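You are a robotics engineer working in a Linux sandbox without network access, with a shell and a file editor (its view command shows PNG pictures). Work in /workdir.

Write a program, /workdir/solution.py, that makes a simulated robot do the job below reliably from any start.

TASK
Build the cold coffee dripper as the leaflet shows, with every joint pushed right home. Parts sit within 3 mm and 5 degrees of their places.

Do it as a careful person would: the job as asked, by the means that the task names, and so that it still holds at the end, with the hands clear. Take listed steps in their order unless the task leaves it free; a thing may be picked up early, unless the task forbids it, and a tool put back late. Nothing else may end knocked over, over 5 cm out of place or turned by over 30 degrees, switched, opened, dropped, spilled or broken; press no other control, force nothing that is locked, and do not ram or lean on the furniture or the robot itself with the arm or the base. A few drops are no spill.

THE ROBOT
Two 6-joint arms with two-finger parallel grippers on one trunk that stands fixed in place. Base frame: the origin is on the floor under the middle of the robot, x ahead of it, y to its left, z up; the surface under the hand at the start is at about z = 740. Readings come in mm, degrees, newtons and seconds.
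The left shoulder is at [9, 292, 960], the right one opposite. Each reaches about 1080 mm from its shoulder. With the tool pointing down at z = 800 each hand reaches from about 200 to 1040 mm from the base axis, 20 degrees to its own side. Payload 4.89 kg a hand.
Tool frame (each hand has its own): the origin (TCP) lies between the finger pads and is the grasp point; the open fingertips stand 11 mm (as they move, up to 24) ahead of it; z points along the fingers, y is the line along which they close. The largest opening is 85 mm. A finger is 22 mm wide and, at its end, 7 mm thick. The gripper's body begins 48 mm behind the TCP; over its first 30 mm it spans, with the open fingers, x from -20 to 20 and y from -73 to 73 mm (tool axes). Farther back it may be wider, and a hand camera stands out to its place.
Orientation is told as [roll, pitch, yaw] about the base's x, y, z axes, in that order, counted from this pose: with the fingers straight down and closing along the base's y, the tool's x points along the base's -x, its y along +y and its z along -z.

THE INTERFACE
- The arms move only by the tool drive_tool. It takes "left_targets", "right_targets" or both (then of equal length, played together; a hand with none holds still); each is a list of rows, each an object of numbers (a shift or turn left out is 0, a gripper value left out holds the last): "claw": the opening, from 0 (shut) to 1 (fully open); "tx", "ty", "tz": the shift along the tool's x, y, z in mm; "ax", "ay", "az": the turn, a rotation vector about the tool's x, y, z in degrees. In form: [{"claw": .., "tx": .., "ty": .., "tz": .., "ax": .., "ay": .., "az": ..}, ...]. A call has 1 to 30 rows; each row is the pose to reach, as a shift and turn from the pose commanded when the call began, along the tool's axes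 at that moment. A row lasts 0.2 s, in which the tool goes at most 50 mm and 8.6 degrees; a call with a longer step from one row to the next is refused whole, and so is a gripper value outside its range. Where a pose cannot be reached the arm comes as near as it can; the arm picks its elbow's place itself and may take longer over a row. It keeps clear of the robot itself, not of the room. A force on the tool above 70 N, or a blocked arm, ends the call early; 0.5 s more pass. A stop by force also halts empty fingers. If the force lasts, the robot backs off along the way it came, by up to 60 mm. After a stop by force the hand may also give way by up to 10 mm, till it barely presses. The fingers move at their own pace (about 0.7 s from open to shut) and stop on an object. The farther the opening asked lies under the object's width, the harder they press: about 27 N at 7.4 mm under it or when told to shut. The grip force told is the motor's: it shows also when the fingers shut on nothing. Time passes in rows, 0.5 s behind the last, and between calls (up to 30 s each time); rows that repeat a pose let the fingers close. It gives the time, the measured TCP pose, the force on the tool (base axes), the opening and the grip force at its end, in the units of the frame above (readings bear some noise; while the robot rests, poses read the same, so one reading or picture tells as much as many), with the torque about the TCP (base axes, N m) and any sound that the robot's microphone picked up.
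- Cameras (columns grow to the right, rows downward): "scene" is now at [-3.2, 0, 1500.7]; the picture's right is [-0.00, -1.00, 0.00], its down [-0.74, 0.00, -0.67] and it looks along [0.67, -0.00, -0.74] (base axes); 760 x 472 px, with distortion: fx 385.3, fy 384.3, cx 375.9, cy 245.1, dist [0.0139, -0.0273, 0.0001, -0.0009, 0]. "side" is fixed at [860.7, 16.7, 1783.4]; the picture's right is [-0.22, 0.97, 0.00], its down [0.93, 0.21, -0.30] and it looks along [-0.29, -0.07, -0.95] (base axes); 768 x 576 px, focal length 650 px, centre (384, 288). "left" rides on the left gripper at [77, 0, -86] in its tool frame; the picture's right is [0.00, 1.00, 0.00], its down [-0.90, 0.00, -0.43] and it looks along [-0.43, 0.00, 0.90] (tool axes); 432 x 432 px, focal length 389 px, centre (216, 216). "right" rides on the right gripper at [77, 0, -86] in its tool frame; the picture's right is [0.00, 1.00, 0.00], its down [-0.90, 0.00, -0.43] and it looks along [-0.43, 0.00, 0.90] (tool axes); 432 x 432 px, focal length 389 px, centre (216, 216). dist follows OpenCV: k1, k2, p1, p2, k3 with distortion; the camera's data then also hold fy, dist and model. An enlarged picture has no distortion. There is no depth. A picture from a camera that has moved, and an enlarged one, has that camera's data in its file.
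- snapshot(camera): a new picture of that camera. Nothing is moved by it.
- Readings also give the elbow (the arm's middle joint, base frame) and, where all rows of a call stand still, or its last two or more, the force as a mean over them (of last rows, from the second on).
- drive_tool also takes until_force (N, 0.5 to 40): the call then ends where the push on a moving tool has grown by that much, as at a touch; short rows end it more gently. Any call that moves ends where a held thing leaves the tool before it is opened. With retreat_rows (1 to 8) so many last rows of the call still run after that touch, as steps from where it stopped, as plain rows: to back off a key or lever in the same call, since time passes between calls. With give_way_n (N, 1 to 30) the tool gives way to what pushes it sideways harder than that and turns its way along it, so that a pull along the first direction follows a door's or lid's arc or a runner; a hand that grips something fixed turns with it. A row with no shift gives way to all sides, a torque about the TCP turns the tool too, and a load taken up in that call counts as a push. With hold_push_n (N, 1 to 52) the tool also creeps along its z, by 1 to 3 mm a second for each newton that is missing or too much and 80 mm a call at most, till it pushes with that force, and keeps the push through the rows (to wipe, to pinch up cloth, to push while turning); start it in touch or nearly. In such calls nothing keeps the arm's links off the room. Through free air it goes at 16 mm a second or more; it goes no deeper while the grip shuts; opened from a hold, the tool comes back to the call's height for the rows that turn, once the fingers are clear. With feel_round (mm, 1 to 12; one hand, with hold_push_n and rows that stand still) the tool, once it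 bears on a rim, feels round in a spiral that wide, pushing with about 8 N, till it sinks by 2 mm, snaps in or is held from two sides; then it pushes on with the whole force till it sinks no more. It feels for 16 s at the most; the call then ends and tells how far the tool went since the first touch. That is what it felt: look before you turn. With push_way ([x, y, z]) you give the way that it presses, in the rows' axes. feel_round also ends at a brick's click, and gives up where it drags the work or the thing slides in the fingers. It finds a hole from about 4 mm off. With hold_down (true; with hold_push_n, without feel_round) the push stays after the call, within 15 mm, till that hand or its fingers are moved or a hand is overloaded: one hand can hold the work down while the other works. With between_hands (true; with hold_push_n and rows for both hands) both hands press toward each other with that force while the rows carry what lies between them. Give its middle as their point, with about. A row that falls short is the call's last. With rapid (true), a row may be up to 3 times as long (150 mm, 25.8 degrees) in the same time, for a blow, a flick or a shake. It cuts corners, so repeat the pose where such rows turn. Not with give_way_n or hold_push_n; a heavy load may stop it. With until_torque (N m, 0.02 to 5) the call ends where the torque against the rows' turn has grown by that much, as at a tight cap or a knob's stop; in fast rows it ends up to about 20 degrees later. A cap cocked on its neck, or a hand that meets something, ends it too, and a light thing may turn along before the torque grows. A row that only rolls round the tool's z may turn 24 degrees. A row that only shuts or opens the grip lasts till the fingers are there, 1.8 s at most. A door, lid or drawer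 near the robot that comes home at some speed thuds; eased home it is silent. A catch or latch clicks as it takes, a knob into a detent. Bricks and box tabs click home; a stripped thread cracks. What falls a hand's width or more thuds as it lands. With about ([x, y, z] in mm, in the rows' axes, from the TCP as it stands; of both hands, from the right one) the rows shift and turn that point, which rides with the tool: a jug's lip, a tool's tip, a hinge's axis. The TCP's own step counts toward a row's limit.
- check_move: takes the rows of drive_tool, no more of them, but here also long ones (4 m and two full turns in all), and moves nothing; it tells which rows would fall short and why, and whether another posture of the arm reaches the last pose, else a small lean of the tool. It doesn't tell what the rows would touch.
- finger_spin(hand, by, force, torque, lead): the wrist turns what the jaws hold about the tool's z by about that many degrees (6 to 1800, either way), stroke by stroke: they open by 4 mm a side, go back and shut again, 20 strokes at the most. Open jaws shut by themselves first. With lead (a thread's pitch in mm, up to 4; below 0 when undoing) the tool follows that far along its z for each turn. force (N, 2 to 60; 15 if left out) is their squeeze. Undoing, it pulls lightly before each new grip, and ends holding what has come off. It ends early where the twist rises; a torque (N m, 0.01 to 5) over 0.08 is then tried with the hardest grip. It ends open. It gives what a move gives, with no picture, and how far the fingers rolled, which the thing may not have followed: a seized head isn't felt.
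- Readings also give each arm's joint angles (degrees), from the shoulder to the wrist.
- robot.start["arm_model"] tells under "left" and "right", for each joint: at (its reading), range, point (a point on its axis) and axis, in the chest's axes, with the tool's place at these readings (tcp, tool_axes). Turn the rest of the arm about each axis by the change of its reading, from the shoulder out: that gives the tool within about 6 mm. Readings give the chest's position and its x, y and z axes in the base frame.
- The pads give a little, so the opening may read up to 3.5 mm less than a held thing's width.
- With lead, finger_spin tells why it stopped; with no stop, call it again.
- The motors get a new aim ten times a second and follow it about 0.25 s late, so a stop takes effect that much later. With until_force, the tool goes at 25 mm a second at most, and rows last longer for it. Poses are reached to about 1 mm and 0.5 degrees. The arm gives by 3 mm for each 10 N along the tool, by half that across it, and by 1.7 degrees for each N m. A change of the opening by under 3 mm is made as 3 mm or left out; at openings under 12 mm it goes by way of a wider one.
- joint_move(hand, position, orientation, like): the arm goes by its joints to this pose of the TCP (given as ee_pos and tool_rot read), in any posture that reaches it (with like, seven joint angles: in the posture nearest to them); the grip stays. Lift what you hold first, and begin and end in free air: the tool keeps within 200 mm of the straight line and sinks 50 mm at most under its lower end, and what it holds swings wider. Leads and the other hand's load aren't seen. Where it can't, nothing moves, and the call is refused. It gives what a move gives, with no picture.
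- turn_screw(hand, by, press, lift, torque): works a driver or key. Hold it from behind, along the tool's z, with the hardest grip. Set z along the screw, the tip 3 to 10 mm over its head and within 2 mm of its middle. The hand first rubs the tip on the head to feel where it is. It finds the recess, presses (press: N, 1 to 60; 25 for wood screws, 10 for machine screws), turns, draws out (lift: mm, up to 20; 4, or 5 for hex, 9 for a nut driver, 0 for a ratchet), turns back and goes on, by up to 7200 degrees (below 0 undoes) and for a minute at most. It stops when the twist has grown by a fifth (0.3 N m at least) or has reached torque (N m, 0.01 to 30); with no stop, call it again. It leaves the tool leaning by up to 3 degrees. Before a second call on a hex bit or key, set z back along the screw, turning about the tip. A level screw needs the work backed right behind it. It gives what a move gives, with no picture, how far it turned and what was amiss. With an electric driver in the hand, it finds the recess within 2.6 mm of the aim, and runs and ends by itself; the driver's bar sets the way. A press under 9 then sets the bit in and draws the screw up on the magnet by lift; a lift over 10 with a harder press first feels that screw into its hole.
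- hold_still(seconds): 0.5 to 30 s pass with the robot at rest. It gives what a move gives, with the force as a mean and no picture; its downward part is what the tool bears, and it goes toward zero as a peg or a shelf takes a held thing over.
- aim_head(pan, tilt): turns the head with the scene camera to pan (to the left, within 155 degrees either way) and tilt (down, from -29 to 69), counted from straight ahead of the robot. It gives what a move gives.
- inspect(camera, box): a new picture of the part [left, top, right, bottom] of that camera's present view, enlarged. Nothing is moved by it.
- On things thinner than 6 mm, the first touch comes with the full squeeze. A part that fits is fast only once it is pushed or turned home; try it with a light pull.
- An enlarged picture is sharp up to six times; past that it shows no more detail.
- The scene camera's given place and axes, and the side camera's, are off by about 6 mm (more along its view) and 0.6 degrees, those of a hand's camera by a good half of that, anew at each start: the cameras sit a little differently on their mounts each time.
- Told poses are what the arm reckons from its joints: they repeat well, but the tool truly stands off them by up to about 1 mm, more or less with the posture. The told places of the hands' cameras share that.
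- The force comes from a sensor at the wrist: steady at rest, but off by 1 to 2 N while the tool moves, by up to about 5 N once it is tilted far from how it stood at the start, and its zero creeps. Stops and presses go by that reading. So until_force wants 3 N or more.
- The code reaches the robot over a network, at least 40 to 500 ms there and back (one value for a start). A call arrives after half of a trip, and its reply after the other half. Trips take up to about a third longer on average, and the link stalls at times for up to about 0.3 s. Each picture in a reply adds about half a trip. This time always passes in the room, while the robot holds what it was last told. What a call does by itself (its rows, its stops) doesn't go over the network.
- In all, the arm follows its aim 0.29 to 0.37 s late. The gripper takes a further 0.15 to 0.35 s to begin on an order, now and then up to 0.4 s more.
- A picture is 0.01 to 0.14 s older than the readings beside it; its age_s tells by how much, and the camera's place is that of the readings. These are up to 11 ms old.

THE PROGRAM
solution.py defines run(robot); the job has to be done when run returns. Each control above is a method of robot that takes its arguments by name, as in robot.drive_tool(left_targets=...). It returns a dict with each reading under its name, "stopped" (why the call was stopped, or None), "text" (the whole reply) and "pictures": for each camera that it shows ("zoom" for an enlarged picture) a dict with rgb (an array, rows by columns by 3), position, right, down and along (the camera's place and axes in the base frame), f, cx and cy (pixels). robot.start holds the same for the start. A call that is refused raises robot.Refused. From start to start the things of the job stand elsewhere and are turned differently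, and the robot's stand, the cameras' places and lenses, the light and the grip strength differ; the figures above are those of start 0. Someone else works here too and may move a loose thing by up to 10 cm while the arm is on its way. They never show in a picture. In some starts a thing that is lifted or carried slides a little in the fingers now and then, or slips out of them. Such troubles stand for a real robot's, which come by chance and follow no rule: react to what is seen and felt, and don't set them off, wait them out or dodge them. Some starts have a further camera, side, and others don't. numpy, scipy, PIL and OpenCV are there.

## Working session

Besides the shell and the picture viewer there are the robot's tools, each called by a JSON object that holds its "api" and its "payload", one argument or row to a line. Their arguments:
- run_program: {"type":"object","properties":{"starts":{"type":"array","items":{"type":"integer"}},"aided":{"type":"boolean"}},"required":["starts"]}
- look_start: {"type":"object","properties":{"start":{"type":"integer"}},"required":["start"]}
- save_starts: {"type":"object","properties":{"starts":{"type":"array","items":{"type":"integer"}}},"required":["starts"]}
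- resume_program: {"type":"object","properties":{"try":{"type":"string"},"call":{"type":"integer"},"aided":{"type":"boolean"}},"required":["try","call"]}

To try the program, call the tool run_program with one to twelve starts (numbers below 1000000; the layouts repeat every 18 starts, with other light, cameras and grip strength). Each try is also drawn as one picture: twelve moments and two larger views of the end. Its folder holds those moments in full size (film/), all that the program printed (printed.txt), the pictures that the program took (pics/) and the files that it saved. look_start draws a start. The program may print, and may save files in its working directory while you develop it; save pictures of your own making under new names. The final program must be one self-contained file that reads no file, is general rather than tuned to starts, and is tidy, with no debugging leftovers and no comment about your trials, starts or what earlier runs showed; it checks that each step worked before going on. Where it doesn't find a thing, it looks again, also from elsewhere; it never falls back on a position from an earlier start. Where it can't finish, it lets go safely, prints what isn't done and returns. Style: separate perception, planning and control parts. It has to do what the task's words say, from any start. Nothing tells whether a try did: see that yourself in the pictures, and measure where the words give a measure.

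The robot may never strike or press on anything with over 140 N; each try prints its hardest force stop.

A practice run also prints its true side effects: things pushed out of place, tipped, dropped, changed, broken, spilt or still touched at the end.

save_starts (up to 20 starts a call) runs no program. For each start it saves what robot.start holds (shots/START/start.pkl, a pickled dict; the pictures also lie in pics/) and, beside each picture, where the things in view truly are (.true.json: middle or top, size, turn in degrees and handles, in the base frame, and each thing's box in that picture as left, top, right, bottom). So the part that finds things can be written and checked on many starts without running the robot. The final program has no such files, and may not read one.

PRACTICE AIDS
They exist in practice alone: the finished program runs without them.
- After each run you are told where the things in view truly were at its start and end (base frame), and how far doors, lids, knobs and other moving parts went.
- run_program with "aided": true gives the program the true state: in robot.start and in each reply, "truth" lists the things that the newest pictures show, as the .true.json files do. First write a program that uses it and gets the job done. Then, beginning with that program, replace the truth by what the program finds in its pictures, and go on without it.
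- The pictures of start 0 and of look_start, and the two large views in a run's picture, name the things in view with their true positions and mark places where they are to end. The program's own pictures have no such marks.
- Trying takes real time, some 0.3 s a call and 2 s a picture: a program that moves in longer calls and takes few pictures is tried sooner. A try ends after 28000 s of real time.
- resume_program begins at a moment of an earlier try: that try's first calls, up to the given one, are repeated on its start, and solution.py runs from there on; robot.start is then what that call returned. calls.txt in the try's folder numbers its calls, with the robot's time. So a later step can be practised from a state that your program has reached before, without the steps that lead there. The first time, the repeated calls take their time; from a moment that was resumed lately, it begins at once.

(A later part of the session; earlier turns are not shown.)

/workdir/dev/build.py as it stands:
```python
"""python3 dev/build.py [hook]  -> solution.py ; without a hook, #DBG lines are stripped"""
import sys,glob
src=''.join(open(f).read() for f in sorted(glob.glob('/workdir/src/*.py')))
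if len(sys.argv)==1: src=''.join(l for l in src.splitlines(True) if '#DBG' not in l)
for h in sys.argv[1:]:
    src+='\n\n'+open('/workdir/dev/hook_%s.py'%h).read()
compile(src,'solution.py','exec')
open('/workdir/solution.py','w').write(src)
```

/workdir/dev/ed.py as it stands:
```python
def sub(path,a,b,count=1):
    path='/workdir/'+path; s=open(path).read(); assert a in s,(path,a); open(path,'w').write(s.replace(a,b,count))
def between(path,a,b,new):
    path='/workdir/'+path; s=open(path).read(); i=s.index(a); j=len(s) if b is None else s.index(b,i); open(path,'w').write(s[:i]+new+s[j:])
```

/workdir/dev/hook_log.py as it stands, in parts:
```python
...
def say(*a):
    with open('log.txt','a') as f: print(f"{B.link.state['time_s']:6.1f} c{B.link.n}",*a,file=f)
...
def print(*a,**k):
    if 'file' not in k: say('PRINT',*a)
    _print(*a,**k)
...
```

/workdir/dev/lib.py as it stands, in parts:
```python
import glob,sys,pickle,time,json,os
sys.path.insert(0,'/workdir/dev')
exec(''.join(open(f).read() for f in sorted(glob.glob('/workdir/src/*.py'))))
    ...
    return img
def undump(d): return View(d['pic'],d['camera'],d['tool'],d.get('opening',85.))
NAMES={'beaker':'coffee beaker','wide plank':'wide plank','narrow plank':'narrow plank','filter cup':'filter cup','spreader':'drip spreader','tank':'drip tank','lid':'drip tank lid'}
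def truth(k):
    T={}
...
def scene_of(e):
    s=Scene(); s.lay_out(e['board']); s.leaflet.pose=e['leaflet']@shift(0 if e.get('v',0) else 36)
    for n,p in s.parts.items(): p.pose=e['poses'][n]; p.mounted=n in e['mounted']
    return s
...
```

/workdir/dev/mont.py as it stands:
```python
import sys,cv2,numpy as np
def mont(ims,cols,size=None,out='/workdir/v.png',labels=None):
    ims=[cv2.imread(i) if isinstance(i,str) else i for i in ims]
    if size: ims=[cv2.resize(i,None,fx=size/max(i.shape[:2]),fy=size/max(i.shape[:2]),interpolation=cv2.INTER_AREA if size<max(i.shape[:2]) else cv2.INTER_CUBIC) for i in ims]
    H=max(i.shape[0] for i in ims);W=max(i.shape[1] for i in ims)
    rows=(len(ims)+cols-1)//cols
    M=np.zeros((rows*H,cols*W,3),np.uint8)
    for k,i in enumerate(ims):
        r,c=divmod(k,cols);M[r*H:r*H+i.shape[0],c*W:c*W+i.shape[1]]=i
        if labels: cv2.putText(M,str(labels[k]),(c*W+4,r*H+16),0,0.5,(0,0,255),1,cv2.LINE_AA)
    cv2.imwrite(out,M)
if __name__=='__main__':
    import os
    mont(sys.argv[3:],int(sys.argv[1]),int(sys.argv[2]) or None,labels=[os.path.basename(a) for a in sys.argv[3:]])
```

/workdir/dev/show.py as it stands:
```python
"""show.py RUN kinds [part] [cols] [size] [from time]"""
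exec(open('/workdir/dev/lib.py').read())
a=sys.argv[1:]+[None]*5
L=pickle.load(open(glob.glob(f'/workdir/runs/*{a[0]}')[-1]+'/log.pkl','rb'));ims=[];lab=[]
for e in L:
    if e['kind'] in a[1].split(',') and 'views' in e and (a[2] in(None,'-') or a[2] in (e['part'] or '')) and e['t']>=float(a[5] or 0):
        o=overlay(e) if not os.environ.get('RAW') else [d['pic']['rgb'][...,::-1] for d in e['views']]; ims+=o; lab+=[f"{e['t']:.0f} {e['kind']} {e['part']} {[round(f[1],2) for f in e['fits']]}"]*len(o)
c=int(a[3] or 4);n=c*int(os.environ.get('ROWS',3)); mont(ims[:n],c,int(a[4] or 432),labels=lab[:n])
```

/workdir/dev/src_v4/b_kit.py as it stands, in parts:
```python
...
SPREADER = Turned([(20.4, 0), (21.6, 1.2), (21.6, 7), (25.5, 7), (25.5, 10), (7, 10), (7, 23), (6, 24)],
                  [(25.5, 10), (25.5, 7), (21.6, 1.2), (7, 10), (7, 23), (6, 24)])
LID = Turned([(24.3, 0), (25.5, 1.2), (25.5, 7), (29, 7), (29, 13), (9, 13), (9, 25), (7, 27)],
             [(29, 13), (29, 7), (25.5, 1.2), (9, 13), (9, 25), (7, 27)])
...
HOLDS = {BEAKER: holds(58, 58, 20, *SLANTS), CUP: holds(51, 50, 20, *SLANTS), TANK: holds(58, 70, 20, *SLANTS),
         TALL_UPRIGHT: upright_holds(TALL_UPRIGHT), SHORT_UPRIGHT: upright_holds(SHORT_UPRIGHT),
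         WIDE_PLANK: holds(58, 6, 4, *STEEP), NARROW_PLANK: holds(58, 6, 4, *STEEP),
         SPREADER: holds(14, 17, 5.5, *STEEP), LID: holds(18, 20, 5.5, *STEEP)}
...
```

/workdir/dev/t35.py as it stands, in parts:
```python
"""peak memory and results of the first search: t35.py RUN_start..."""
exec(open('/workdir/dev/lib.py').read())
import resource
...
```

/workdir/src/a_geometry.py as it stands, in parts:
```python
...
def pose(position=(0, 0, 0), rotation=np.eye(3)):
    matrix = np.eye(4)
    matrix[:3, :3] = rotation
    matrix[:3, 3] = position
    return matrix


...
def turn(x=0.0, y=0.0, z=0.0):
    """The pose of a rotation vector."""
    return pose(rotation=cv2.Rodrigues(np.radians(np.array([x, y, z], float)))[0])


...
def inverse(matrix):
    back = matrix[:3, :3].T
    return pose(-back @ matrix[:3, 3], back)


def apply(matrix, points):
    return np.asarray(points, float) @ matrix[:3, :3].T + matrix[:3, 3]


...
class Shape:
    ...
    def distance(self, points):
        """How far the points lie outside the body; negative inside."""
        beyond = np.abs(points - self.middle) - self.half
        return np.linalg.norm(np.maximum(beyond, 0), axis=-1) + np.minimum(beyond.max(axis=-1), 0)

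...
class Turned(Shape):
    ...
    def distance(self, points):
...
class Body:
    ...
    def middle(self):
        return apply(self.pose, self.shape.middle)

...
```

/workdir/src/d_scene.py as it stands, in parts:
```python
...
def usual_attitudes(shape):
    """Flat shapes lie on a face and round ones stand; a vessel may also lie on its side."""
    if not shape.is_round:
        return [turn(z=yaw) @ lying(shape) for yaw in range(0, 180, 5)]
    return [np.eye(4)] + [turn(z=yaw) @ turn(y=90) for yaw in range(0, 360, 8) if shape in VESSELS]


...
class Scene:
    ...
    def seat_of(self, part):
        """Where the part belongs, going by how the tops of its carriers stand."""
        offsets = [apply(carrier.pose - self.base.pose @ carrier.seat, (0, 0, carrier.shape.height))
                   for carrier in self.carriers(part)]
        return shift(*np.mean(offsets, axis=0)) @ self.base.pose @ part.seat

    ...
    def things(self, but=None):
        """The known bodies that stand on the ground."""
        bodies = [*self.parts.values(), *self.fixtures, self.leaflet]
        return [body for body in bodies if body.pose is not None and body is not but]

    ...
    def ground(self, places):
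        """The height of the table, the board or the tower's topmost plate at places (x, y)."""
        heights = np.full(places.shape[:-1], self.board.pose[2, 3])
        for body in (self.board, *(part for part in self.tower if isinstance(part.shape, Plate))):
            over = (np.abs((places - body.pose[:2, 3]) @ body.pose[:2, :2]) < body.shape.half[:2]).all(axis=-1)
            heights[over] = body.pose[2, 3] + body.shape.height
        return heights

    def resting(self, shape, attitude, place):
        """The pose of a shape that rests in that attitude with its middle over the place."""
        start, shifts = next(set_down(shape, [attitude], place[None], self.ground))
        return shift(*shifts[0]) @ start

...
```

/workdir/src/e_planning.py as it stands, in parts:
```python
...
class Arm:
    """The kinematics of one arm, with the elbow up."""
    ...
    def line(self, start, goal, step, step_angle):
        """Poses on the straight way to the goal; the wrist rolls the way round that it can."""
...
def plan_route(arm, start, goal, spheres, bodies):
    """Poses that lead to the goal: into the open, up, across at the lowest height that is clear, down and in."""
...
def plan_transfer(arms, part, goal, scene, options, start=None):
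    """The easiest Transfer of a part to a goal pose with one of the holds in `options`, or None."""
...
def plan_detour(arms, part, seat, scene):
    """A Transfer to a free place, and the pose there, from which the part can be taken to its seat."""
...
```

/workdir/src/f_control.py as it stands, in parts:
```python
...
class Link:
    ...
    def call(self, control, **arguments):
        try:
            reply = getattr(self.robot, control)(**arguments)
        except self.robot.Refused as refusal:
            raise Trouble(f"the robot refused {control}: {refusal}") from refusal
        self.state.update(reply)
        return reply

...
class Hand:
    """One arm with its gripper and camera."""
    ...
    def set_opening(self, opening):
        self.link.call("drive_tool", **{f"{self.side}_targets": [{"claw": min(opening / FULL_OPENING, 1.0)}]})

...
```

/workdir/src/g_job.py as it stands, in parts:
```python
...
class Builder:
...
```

```bash
cd /workdir && cut -c1-260 runs/024_start111/log.txt | sed -n 3,16p; awk '/plan right tall/{f++} f==2' runs/023_start117/log.txt | cut -c1-170 | head -12
```

```text
 967.3 c10 measure narrow plank 0.94 at [730.1 -54.5 770. ] tilt 13.3 err [ 0.1 -0.5 -1. ] true tilt 13 moved [-0.2  0.2 -0.1]
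 967.3 c10 plan narrow plank R cost 3.9 lean 0 w 58 tooltilt 13 open 85
 972.1 c12 recheck narrow plank 0.91 at [730.3 -54.4 770. ] tilt 13.3 err [ 0.3 -0.4 -1. ] true tilt 13 moved [ 0.2  0.1 -0.1]
 977.5 c15 recheck narrow plank 0.95 at [730.  -54.3 769.9] tilt 13.3 err [ 0.  -0.3 -1.1] true tilt 13 moved [-0.3  0.1 -0.1]
 980.2 c16 gripped narrow plank 57.9 26.5 [0.9 1.7 0.5]
 982.4 c17 FAKE sidestep [array([734., -55., 820.]), array([774., -55., 820.]), array([774., -55., 995.]), array([ 651.,   -4., 1018.]), array([ 651.,   -4., 1018.])]
 987.4 c19 slide slid 0.95 fast 0.94 [ 0.  -0.1  0.6  0.1 -0.3 -0. ]
 987.4 c19 held narrow plank w 57.9 sup 0.94 slid [ 0.1 -0.1  0.1  0.  -0.  -0. ]
 987.4 c19 align 0.77 [ 0.1 -0.3 -0.1] yaw 0.0
 989.6 c20 hover narrow plank off [-0.3  0.1 25.8] [ 0.2 -0.1 -0.1] F [ 0.4  1.7 -1.1] w 57.9 | 
 992.7 c21 touch narrow plank off [-0.2 -0.1  9.5] [ 0.3 -0.1 -0.1] F [-0.6  2.   0.3] w 57.9 | 
 995.2 c22 push narrow plank off [ 0.2  0.7 -1.3] [ 0.  -0.2 -0.1] F [ 0.2  0.9 12.6] w 57.9 | 
 997.1 c23 opened at [650.8  -3.  967.7] w 72.0 F [0.2 1.5 0.8]
1007.3 c29 align 0.81 [-0.1  0.4  0.1] yaw 0.1
 328.7 c145 plan right tall upright L cost 14.0 lean 60 w 56 tooltilt 16 open 83
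 333.7 c148 recheck right tall upright 0.85 at [610.3 193.7 768. ] tilt 76.5 moved [-0.1  0.1  0. ]
 338.7 c151 recheck right tall upright 0.88 at [610.4 193.5 767.9] tilt 76.5 moved [ 0.  -0.1 -0. ]
 341.3 c152 gripped right tall upright 56.0 28.2 [-0.4  0.2  0.3]
 347.3 c155 slip at [610.6 176.2 968.5] w 0.0 F [-0.3 -0.1 -0.6]
 347.3 c155 PRINT Trouble with the right tall upright: it slipped out of the fingers.
 381.1 c177 survey 
 381.1 c177 find check right tall upright 0.16 at [608.9 191.6 768.1] tilt 76.9
 381.1 c177 find check left tall upright 0.78 at [598.1 383.6 807.7] tilt 0.8
 381.1 c177 find check wide plank 0.90 at [759.9 168.6 757.4] tilt 0.2
 381.1 c177 find check filter cup 0.78 at [707.4 389.4 783.5] tilt 1.0
 381.1 c177 find check spreader 0.82 at [ 795.7 -174.3  762.5] tilt 0.2
```

```bash
cd /workdir && cat dev/hook_scatter.py; cat > dev/hook_carry.py <<'E'
# stress test of the recovery: the test itself drops parts somewhere along the carry
_take=Builder.take; DROPPED=set(); RNG=None; DUE=None
def take(self,part,plan):
    global RNG,DUE
    if RNG is None: RNG=np.random.default_rng(int(abs(self.scene.base.pose[0,3])*1000))
    h=_take(self,part,plan); DUE=None
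    if part.name not in DROPPED and RNG.random()<0.45: DUE=(part,RNG.uniform(0.05,1))
    DROPPED.add(part.name)
    return h
Builder.take=take
_drive=Hand.drive; _travel=Hand.travel
def travel(self,goal,bodies,opening=None):
    global DUE
    if DUE and self.load is not None:
        (part,u),DUE=DUE,None; route=plan_route(self.arm,self.aim,goal,self.spheres,bodies)
        poses=[p for a,b in zip([self.aim,*route],route) for p in self.arm.line(a,b,20,7)]; poses=poses[:1+int(u*(len(poses)-1))]
        for i in range(0,len(poses),22): _drive(self,poses[i:i+22])
        say('DROP',part.name,f'{u:.2f}',(self.pose@self.load.pose-B.scene.seat_of(part))[:3,3])
        self.set_opening(self.opening+6); self.link.call('hold_still',seconds=0.5); self.set_opening(0); _drive(self,[self.aim])
    return _travel(self,goal,bodies,opening)
Hand.travel=travel
def dump(v,_d=dump): 
    d=_d(v); d['pic']['rgb']=cv2.imencode('.png',v.rgb)[1]; return d
E
python3 - <<'E'
import sys; sys.path.insert(0,'/workdir/dev')
from ed import *
sub('dev/lib.py',"def undump(d): return","def undump(d):\n    if d['pic']['rgb'].ndim<3: d['pic']['rgb']=cv2.imdecode(d['pic']['rgb'],1)\n    return")
E
python3 dev/build.py log carry
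```

```text
# drop-only test: every part is dropped, sought again, and taken again as far as the plan for its seat
def scatter(self):
    scene=self.scene; self.prepare(); rng=np.random.default_rng(int(abs(scene.base.pose[0,3])*1000))
    saved=scene.seat_of
    scene.seat_of=lambda part: scene.base.pose@part.seat
    def fetch(part):
        for _ in range(3):
            self.measure(part); seat=scene.seat_of(part)
            plan=plan_transfer(self.arms,part,seat,scene,HOLDS[part.shape])
            if plan: return self.take(part,plan)
            note('stuck',part); plan,goal=plan_detour(self.arms,part,seat,scene)
            if not plan: break
            say('DETOUR',part.name); self.lay_down(self.take(part,plan),part,goal@plan.goal_turn)
        raise Trouble('it cannot be gripped where it lies')
    order=scene.loose; rng.shuffle(order)
    for part in order[:8]:
        try:
            h=persist(part.name,lambda: fetch(part),2)
            way=rng.normal(0,10,2); up=rng.uniform(0,60)
            h.move(shift(z=up)@h.aim,shift(*way,up)@h.aim@turn(*rng.normal(0,7,2),0))
            say('DROP',part.name,f'up {up+35:.0f}',way)
            h.load=None; h.set_opening(h.opening+8); h.move(shift(z=60)@h.aim)
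            h=persist(part.name,lambda: fetch(part),3)
            self.measure_load(h,part); say('FAKE GOT',part.name)
            place=min(scene.free_places(part),key=lambda p:np.linalg.norm(p-h.pose[:2,3]))
            self.lay_down(h,part,part.origin)
        except Trouble as t:
            say('FAKE FAILED',part.name,t)
            for h in self.hands:
                if h.load is not None: h.let_go()
Builder.build=scatter
```

{"api": "run_program", "payload": {
  "starts": [40,41,43,44,46,47,49],
  "aided": true
}}

```text
start 40: the program ran to its end; ended at 1471 s after 747 calls; force stops 0; side effects: none; picture: runs/025_start40/film.png
truly, at the start (base frame, mm): dripper base middle [541.0, 49.0, 761.0], turned -88.0 degrees; coffee beaker middle [432.0, 44.0, 786.0], turned 4.0 degrees; tall upright middle [502.0, 298.0, 807.0], turned -88.0 degrees; tall upright middle [499.0, 368.0, 807.0], turned -88.0 degrees; wide plank middle [475.0, 230.0, 756.0], turned 168.0 degrees; short upright middle [519.0, -202.0, 801.0], turned -88.0 degrees; short upright middle [522.0, -272.0, 801.0], turned -88.0 degrees; narrow plank middle [690.0, -38.0, 756.0], turned 167.0 degrees; filter cup middle [741.0, 311.0, 769.0], turned 87.0 degrees; drip spreader middle [446.0, -251.0, 762.0], turned -46.0 degrees; drip tank middle [557.0, -152.0, 778.0], turned 73.0 degrees; drip tank lid middle [674.0, -294.0, 763.0], turned -1.0 degrees; coffee dripper parts board middle [571.0, 50.0, 756.0], turned -88.0 degrees
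truly, at the end (base frame, mm): dripper base middle [541.0, 49.0, 761.0], turned -88.0 degrees; coffee beaker middle [542.0, 49.0, 802.0], turned 6.0 degrees; tall upright middle [544.0, -12.0, 816.0], turned -88.0 degrees; tall upright middle [539.0, 111.0, 816.0], turned -88.0 degrees; wide plank middle [542.0, 50.0, 866.0], turned 92.0 degrees; short upright middle [540.0, 92.0, 910.0], turned -88.0 degrees; short upright middle [543.0, 8.0, 910.0], turned -89.0 degrees; narrow plank middle [542.0, 50.0, 954.0], turned 92.0 degrees; filter cup middle [542.0, 50.0, 883.0], turned 103.0 degrees; drip spreader middle [542.0, 50.0, 921.0], turned -18.0 degrees; drip tank middle [542.0, 50.0, 983.0], turned -62.0 degrees; drip tank lid middle [542.0, 50.0, 1032.0], turned 32.0 degrees
Trouble with the beaker: it slipped out of the fingers.
Trouble with the left tall upright: it slipped out of the fingers.
Trouble with the wide plank: it slipped out of the fingers.
Trouble with the narrow plank: it slipped out of the fingers.
Trouble with the tank: it slipped out of the fingers.
The dripper is built.

start 41: the program ran to its end; ended at 1167 s after 572 calls; force stops 0; side effects: none; picture: runs/025_start41/film.png
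truly, at the start (base frame, mm): dripper base middle [696.0, 85.0, 761.0], turned -93.0 degrees; coffee beaker middle [572.0, 49.0, 786.0], turned 168.0 degrees; tall upright middle [680.0, 336.0, 807.0], turned -93.0 degrees; tall upright middle [684.0, 406.0, 807.0], turned -93.0 degrees; wide plank middle [860.0, 242.0, 756.0], turned 75.0 degrees; short upright middle [652.0, -163.0, 801.0], turned -93.0 degrees; short upright middle [648.0, -233.0, 801.0], turned -93.0 degrees; narrow plank middle [828.0, -12.0, 756.0], turned 140.0 degrees; filter cup middle [754.0, 393.0, 782.0], turned -102.0 degrees; drip spreader middle [732.0, -232.0, 762.0], turned 60.0 degrees; drip tank middle [840.0, -160.0, 792.0], turned 146.0 degrees; drip tank lid middle [863.0, 102.0, 763.0], turned 151.0 degrees; coffee dripper parts board middle [726.0, 83.0, 756.0], turned -93.0 degrees
truly, at the end (base frame, mm): dripper base middle [697.0, 85.0, 761.0], turned -93.0 degrees; coffee beaker middle [697.0, 84.0, 802.0], turned 170.0 degrees; tall upright middle [693.0, 23.0, 816.0], turned -93.0 degrees; tall upright middle [700.0, 147.0, 816.0], turned -93.0 degrees; wide plank middle [697.0, 85.0, 866.0], turned 87.0 degrees; short upright middle [700.0, 127.0, 910.0], turned -93.0 degrees; short upright middle [695.0, 43.0, 910.0], turned -93.0 degrees; narrow plank middle [697.0, 85.0, 954.0], turned 87.0 degrees; filter cup middle [697.0, 85.0, 883.0], turned -128.0 degrees; drip spreader middle [698.0, 85.0, 921.0], turned 81.0 degrees; drip tank middle [698.0, 85.0, 983.0], turned 164.0 degrees; drip tank lid middle [698.0, 85.0, 1032.0], turned 150.0 degrees
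Trouble with the beaker: it slipped out of the fingers.
Trouble with the right tall upright: it slipped out of the fingers.
The dripper is built.

start 43: the program ran to its end; ended at 1205 s after 620 calls; force stops 0; side effects: none; picture: runs/025_start43/film.png
truly, at the start (base frame, mm): dripper base middle [585.0, -43.0, 761.0], turned -90.0 degrees; coffee beaker middle [584.0, 136.0, 786.0], turned -139.0 degrees; tall upright middle [553.0, 207.0, 807.0], turned -90.0 degrees; tall upright middle [553.0, 277.0, 807.0], turned -90.0 degrees; wide plank middle [718.0, 8.0, 756.0], turned -109.0 degrees; short upright middle [557.0, -293.0, 801.0], turned -90.0 degrees; short upright middle [558.0, -363.0, 801.0], turned -90.0 degrees; narrow plank middle [736.0, -165.0, 756.0], turned -21.0 degrees; filter cup middle [535.0, 416.0, 765.0], turned -177.0 degrees; drip spreader middle [743.0, -377.0, 762.0], turned 104.0 degrees; drip tank middle [743.0, -295.0, 792.0], turned 1.0 degrees; drip tank lid middle [558.0, -216.0, 763.0], turned -48.0 degrees; coffee dripper parts board middle [615.0, -42.0, 756.0], turned -90.0 degrees; coffee dripper leaflet middle [933.0, 25.0, 873.0], turned -93.0 degrees
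truly, at the end (base frame, mm): dripper base middle [586.0, -43.0, 761.0], turned -90.0 degrees; coffee beaker middle [587.0, -43.0, 802.0], turned -147.0 degrees; tall upright middle [587.0, -104.0, 816.0], turned -89.0 degrees; tall upright middle [586.0, 20.0, 816.0], turned -90.0 degrees; wide plank middle [586.0, -42.0, 866.0], turned -90.0 degrees; short upright middle [586.0, 0.0, 910.0], turned -89.0 degrees; short upright middle [587.0, -84.0, 910.0], turned -90.0 degrees; narrow plank middle [587.0, -42.0, 954.0], turned -90.0 degrees; filter cup middle [586.0, -42.0, 883.0], turned 146.0 degrees; drip spreader middle [587.0, -42.0, 921.0], turned 133.0 degrees; drip tank middle [587.0, -42.0, 983.0], turned 20.0 degrees; drip tank lid middle [587.0, -42.0, 1032.0], turned -40.0 degrees
Trouble with the beaker: it is not between the fingers.
Trouble with the spreader: it slipped out of the fingers.
Trouble with the narrow plank: it slipped out of the fingers.
The dripper is built.

start 44: the program ran to its end; ended at 1487 s after 730 calls; force stops 0; side effects: none; picture: runs/025_start44/film.png
truly, at the start (base frame, mm): dripper base middle [597.0, 71.0, 761.0], turned -92.0 degrees; coffee beaker middle [578.0, 260.0, 786.0], turned 148.0 degrees; tall upright middle [575.0, 321.0, 807.0], turned -92.0 degrees; tall upright middle [576.0, 392.0, 807.0], turned -91.0 degrees; wide plank middle [725.0, 167.0, 756.0], turned -92.0 degrees; short upright middle [560.0, -178.0, 801.0], turned -92.0 degrees; short upright middle [558.0, -248.0, 801.0], turned -92.0 degrees; narrow plank middle [728.0, -61.0, 756.0], turned 24.0 degrees; filter cup middle [638.0, 364.0, 779.0], turned -138.0 degrees; drip spreader middle [467.0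, -163.0, 762.0], turned -115.0 degrees; drip tank middle [739.0, -247.0, 792.0], turned 33.0 degrees; drip tank lid middle [459.0, 78.0, 761.0], turned 166.0 degrees; coffee dripper parts board middle [627.0, 70.0, 756.0], turned -92.0 degrees
truly, at the end (base frame, mm): dripper base middle [598.0, 70.0, 761.0], turned -92.0 degrees; coffee beaker middle [599.0, 70.0, 802.0], turned 123.0 degrees; tall upright middle [597.0, 9.0, 816.0], turned -92.0 degrees; tall upright middle [600.0, 133.0, 816.0], turned -92.0 degrees; wide plank middle [599.0, 71.0, 866.0], turned -92.0 degrees; short upright middle [600.0, 113.0, 910.0], turned -91.0 degrees; short upright middle [598.0, 29.0, 910.0], turned -91.0 degrees; narrow plank middle [599.0, 71.0, 954.0], turned 89.0 degrees; filter cup middle [599.0, 71.0, 883.0], turned 133.0 degrees; drip spreader middle [599.0, 71.0, 921.0], turned -98.0 degrees; drip tank middle [599.0, 71.0, 983.0], turned 63.0 degrees; drip tank lid middle [598.0, 71.0, 1032.0], turned -174.0 degrees
Trouble with the beaker: it slipped out of the fingers.
Trouble with the right tall upright: it slipped out of the fingers.
Trouble with the filter cup: it slipped out of the fingers.
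Trouble with the left short upright: it slipped out of the fingers.
Trouble with the narrow plank: it slipped out of the fingers.
Trouble with the lid: it slipped out of the fingers.
The dripper is built.

start 46: the program ran to its end; ended at 1763 s after 806 calls; force stops 0; side effects: none; picture: runs/025_start46/film.png
truly, at the start (base frame, mm): dripper base middle [693.0, 16.0, 761.0], turned -89.0 degrees; coffee beaker middle [571.0, 219.0, 786.0], turned -12.0 degrees; tall upright middle [660.0, 266.0, 807.0], turned -89.0 degrees; tall upright middle [659.0, 336.0, 807.0], turned -89.0 degrees; wide plank middle [856.0, 184.0, 756.0], turned 107.0 degrees; short upright middle [665.0, -234.0, 801.0], turned -89.0 degrees; short upright middle [666.0, -304.0, 801.0], turned -89.0 degrees; narrow plank middle [841.0, -41.0, 756.0], turned -14.0 degrees; filter cup middle [639.0, 480.0, 765.0], turned -178.0 degrees; drip spreader middle [581.0, -220.0, 762.0], turned 117.0 degrees; drip tank middle [751.0, -270.0, 792.0], turned 113.0 degrees; drip tank lid middle [575.0, 83.0, 763.0], turned -124.0 degrees; coffee dripper parts board middle [723.0, 16.0, 756.0], turned -89.0 degrees
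truly, at the end (base frame, mm): dripper base middle [694.0, 16.0, 761.0], turned -89.0 degrees; coffee beaker middle [694.0, 16.0, 802.0], turned -28.0 degrees; tall upright middle [694.0, -46.0, 816.0], turned -89.0 degrees; tall upright middle [693.0, 78.0, 816.0], turned 91.0 degrees; wide plank middle [694.0, 16.0, 866.0], turned 91.0 degrees; short upright middle [693.0, 58.0, 910.0], turned -89.0 degrees; short upright middle [694.0, -26.0, 910.0], turned -89.0 degrees; narrow plank middle [694.0, 16.0, 954.0], turned 91.0 degrees; filter cup middle [694.0, 16.0, 883.0], turned 35.0 degrees; drip spreader middle [694.0, 16.0, 921.0], turned 130.0 degrees; drip tank middle [694.0, 16.0, 983.0], turned -131.0 degrees; drip tank lid middle [694.0, 16.0, 1032.0], turned -129.0 degrees
Trouble with the right tall upright: it slipped out of the fingers.
Trouble with the left tall upright: it slipped out of the fingers.
Trouble with the right short upright: it slipped out of the fingers.
Trouble with the narrow plank: it slipped out of the fingers.
Trouble with the tank: it slipped out of the fingers.
Trouble with the lid: it slipped out of the fingers.
The dripper is built.

start 47: the program ran to its end; ended at 1155 s after 462 calls; force stops 0; side effects: none; picture: runs/025_start47/film.png
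truly, at the start (base frame, mm): dripper base middle [599.0, -14.0, 761.0], turned -91.0 degrees; coffee beaker middle [489.0, 13.0, 786.0], turned 116.0 degrees; tall upright middle [574.0, 236.0, 807.0], turned -91.0 degrees; tall upright middle [576.0, 306.0, 807.0], turned -91.0 degrees; wide plank middle [746.0, -35.0, 756.0], turned -63.0 degrees; short upright middle [563.0, -264.0, 801.0], turned -91.0 degrees; short upright middle [562.0, -334.0, 801.0], turned -91.0 degrees; narrow plank middle [786.0, -341.0, 755.0], turned 167.0 degrees; filter cup middle [478.0, 306.0, 782.0], turned 8.0 degrees; drip spreader middle [636.0, -333.0, 762.0], turned -93.0 degrees; drip tank middle [477.0, -296.0, 792.0], turned 109.0 degrees; drip tank lid middle [476.0, -158.0, 763.0], turned 112.0 degrees; coffee dripper parts board middle [629.0, -15.0, 756.0], turned -91.0 degrees; coffee dripper leaflet middle [966.0, 80.0, 873.0], turned -90.0 degrees
truly, at the end (base frame, mm): dripper base middle [599.0, -14.0, 761.0], turned -91.0 degrees; coffee beaker middle [600.0, -15.0, 802.0], turned 120.0 degrees; tall upright middle [598.0, -76.0, 816.0], turned 89.0 degrees; tall upright middle [601.0, 47.0, 816.0], turned -91.0 degrees; wide plank middle [701.0, -1.0, 756.0], turned -92.0 degrees; short upright middle [564.0, -264.0, 801.0], turned -91.0 degrees; short upright middle [562.0, -334.0, 801.0], turned -91.0 degrees; narrow plank middle [786.0, -342.0, 755.0], turned 167.0 degrees; filter cup middle [478.0, 306.0, 782.0], turned 8.0 degrees; drip spreader middle [636.0, -333.0, 762.0], turned -93.0 degrees; drip tank middle [477.0, -296.0, 792.0], turned 109.0 degrees; drip tank lid middle [476.0, -158.0, 763.0], turned 112.0 degrees
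Trouble with the beaker: it slipped out of the fingers.
Trouble with the right tall upright: it slipped out of the fingers.
Trouble with the wide plank: it slipped out of the fingers.
Trouble with the wide plank: it cannot be gripped where it lies.
Trouble with the wide plank: it cannot be gripped where it lies.
Trouble with the wide plank: it cannot be gripped where it lies.
Trouble with the wide plank: it cannot be gripped where it lies.
Trouble with the wide plank: it cannot be gripped where it lies.
Trouble with the wide plank: it cannot be gripped where it lies.
Trouble with the wide plank: it cannot be gripped where it lies.
Trouble with the wide plank: it cannot be gripped where it lies.
Trouble with the wide plank: it cannot be gripped where it lies.
Stopped: gave up on the wide plank. Not done: wide plank, filter cup, spreader, left short upright, right short upright, narrow plank, tank, lid.

start 49: the program ran to its end; ended at 2936 s after 890 calls; force stops 0; side effects: none; picture: runs/025_start49/film.png
truly, at the start (base frame, mm): dripper base middle [586.0, 53.0, 761.0], turned -88.0 degrees; coffee beaker middle [463.0, 39.0, 786.0], turned 48.0 degrees; tall upright middle [548.0, 301.0, 807.0], turned -88.0 degrees; tall upright middle [545.0, 371.0, 807.0], turned -88.0 degrees; wide plank middle [731.0, 166.0, 756.0], turned 109.0 degrees; short upright middle [565.0, -198.0, 801.0], turned -88.0 degrees; short upright middle [567.0, -268.0, 801.0], turned -88.0 degrees; narrow plank middle [763.0, -12.0, 756.0], turned 97.0 degrees; filter cup middle [692.0, 391.0, 782.0], turned 74.0 degrees; drip spreader middle [737.0, -262.0, 762.0], turned -115.0 degrees; drip tank middle [597.0, -144.0, 778.0], turned 70.0 degrees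; drip tank lid middle [485.0, -74.0, 763.0], turned -138.0 degrees; coffee dripper parts board middle [616.0, 54.0, 756.0], turned -88.0 degrees; coffee dripper leaflet middle [928.0, 84.0, 873.0], turned -89.0 degrees
truly, at the end (base frame, mm): dripper base middle [586.0, 53.0, 761.0], turned -88.0 degrees; coffee beaker middle [569.0, 50.0, 808.0], turned 60.0 degrees; tall upright middle [548.0, 301.0, 807.0], turned -88.0 degrees; tall upright middle [545.0, 371.0, 807.0], turned -88.0 degrees; wide plank middle [731.0, 166.0, 756.0], turned 109.0 degrees; short upright middle [565.0, -198.0, 801.0], turned -88.0 degrees; short upright middle [567.0, -268.0, 801.0], turned -88.0 degrees; narrow plank middle [763.0, -12.0, 756.0], turned 97.0 degrees; filter cup middle [692.0, 391.0, 782.0], turned 74.0 degrees; drip spreader middle [737.0, -262.0, 762.0], turned -115.0 degrees; drip tank middle [597.0, -144.0, 778.0], turned 70.0 degrees; drip tank lid middle [485.0, -74.0, 763.0], turned -138.0 degrees
Trouble with the beaker: it slipped out of the fingers.
Trouble with the beaker: it is nowhere to be seen.
Trouble with the beaker: it is nowhere to be seen.
Trouble with the beaker: it is nowhere to be seen.
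Trouble with the beaker: it is nowhere to be seen.
Trouble with the beaker: it is nowhere to be seen.
Trouble with the beaker: it is nowhere to be seen.
Trouble with the beaker: it is nowhere to be seen.
Trouble with the beaker: it is nowhere to be seen.
Trouble with the beaker: it is nowhere to be seen.
Stopped: gave up on the beaker. Not done: beaker, right tall upright, left tall upright, wide plank, filter cup, spreader, left short upright, right short upright, narrow plank, tank, lid.
```

```bash
cd /workdir && awk '/DROP/{f=1} f' runs/025_start49/log.txt | grep -v "find check" | cut -c1-150 | head -14; ROWS=2 python3 dev/show.py 025_start49 measure beaker 4 330 190
cat > dev/t36.py <<'E'
"""how often a part lying near the tower has no plan: t36.py seed count"""
exec(open('/workdir/dev/lib.py').read())
rng=np.random.default_rng(int(sys.argv[1]))
L=pickle.load(open('/workdir/runs/022_start101/log.pkl','rb')); st=pickle.load(open('/workdir/shots/0/start.pkl','rb'))
arms=[Arm(s,st) for s in('left','right')]
E={e['part']:e for e in L if e['kind']=='plan'}; del L
bad=[]
for name in list(E)[int(sys.argv[1])%2::2]:
    s=scene_of(E[name]); p=s.parts[name]; r=dict(direct=0,detour=0,none=0); t0=time.time()
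    while sum(r.values())<int(sys.argv[2]):
        at=usual_attitudes(p.shape); att=at[rng.integers(len(at))]
        if p.shape in(LID,SPREADER) and rng.random()<.4: att=turn(z=rng.uniform(0,360))@turn(y=180-28)
        P=s.resting(p.shape,att,s.base.middle[:2]+rng.uniform(-1,1,2)*(130,170)); H=apply(P,np.vstack([p.shape.hull,p.shape.middle]))
        if H[:,2].min()>775 or min(b.distance(H).min() for b in s.things(but=p))<-0.1 or any(p.shape.distance(apply(inverse(P)@b.pose,b.shape.hull)).min()<-0.1 for b in s.things(but=p)): continue
        if s.ground(H[-1:,:2])[0]<H[:,2].min()-1: continue
        p.pose=P; seat=s.seat_of(p)
        k='direct' if plan_transfer(arms,p,seat,s,HOLDS[p.shape]) else 'detour' if plan_detour(arms,p,seat,s)[0] else 'none'
        r[k]+=1
        if k=='none': bad.append((name,P,E[name]['poses'],E[name]['mounted'],E[name]['board'],E[name]['leaflet']))
    print(name,r,f'{time.time()-t0:.0f}s',flush=True)
pickle.dump(bad,open(f'/workdir/dev/bad{sys.argv[1]}.pkl','wb'))
E
export OMP_NUM_THREADS=1; timeout 540 python3 dev/t36.py 0 25 & timeout 540 python3 dev/t36.py 1 25; wait
```

```text
 185.1 c77 DROP beaker 0.74 [-17.7  -1.9  94. ]
 193.2 c82 slip at [569.1  50.7 917.5] w 0.0 F [0. 0. 0.]
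 193.2 c82 PRINT Trouble with the beaker: it slipped out of the fingers.
 229.4 c104 survey 
 244.4 c109 measure beaker 0.48 at [573.6  55.9 787.4] tilt 172.4 err [  4.6   5.9 -20.6] true tilt 0 moved [-16.5   0.3  57.1]
 244.4 c109 find usual_attitudes beaker 0.30 at [675.  323.1 784.9] tilt 177.6 err [106.  273.1 -23.1] true tilt 0
 244.4 c109 find all_attitudes beaker 0.30 at [675.6 323.6 772.1] tilt 6.2 err [106.6 273.6 -35.9] true tilt 0
 306.6 c129 survey 
 306.6 c129 find usual_attitudes beaker 0.28 at [675.2 322.  774.8] tilt 1.1 err [106.2 272.  -33.2] true tilt 0
 306.6 c129 find all_attitudes beaker 0.00 None
 405.2 c162 survey 
 405.2 c162 find usual_attitudes beaker 0.65 at [ 392.5 -565.9  769.5] tilt 90.8 err [-176.5 -615.9  -38.5] true tilt 0
 431.1 c166 measure beaker 0.46 at [ 412.7 -583.1  769. ] tilt 83.7 err [-156.3 -633.1  -39. ] true tilt 0 moved [-42.9  16.9  -5.1]
 431.1 c166 find usual_attitudes beaker 0.57 at [ 422.4 -564.4  791.4] tilt 178.6 err [-146.6 -614.4  -16.6] true tilt 0
beaker {'direct': 25, 'detour': 0, 'none': 0} 22s
left tall upright {'direct': 24, 'detour': 0, 'none': 1} 13s
right tall upright {'direct': 19, 'detour': 3, 'none': 3} 53s
wide plank {'direct': 24, 'detour': 1, 'none': 0} 6s
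filter cup {'direct': 21, 'detour': 4, 'none': 0} 94s
left short upright {'direct': 21, 'detour': 1, 'none': 3} 27s
narrow plank {'direct': 21, 'detour': 4, 'none': 0} 13s
spreader {'direct': 13, 'detour': 11, 'none': 1} 153s
right short upright {'direct': 20, 'detour': 3, 'none': 2} 29s
lid {'direct': 14, 'detour': 11, 'none': 0} 117s
tank {'direct': 19, 'detour': 6, 'none': 0} 97s
```

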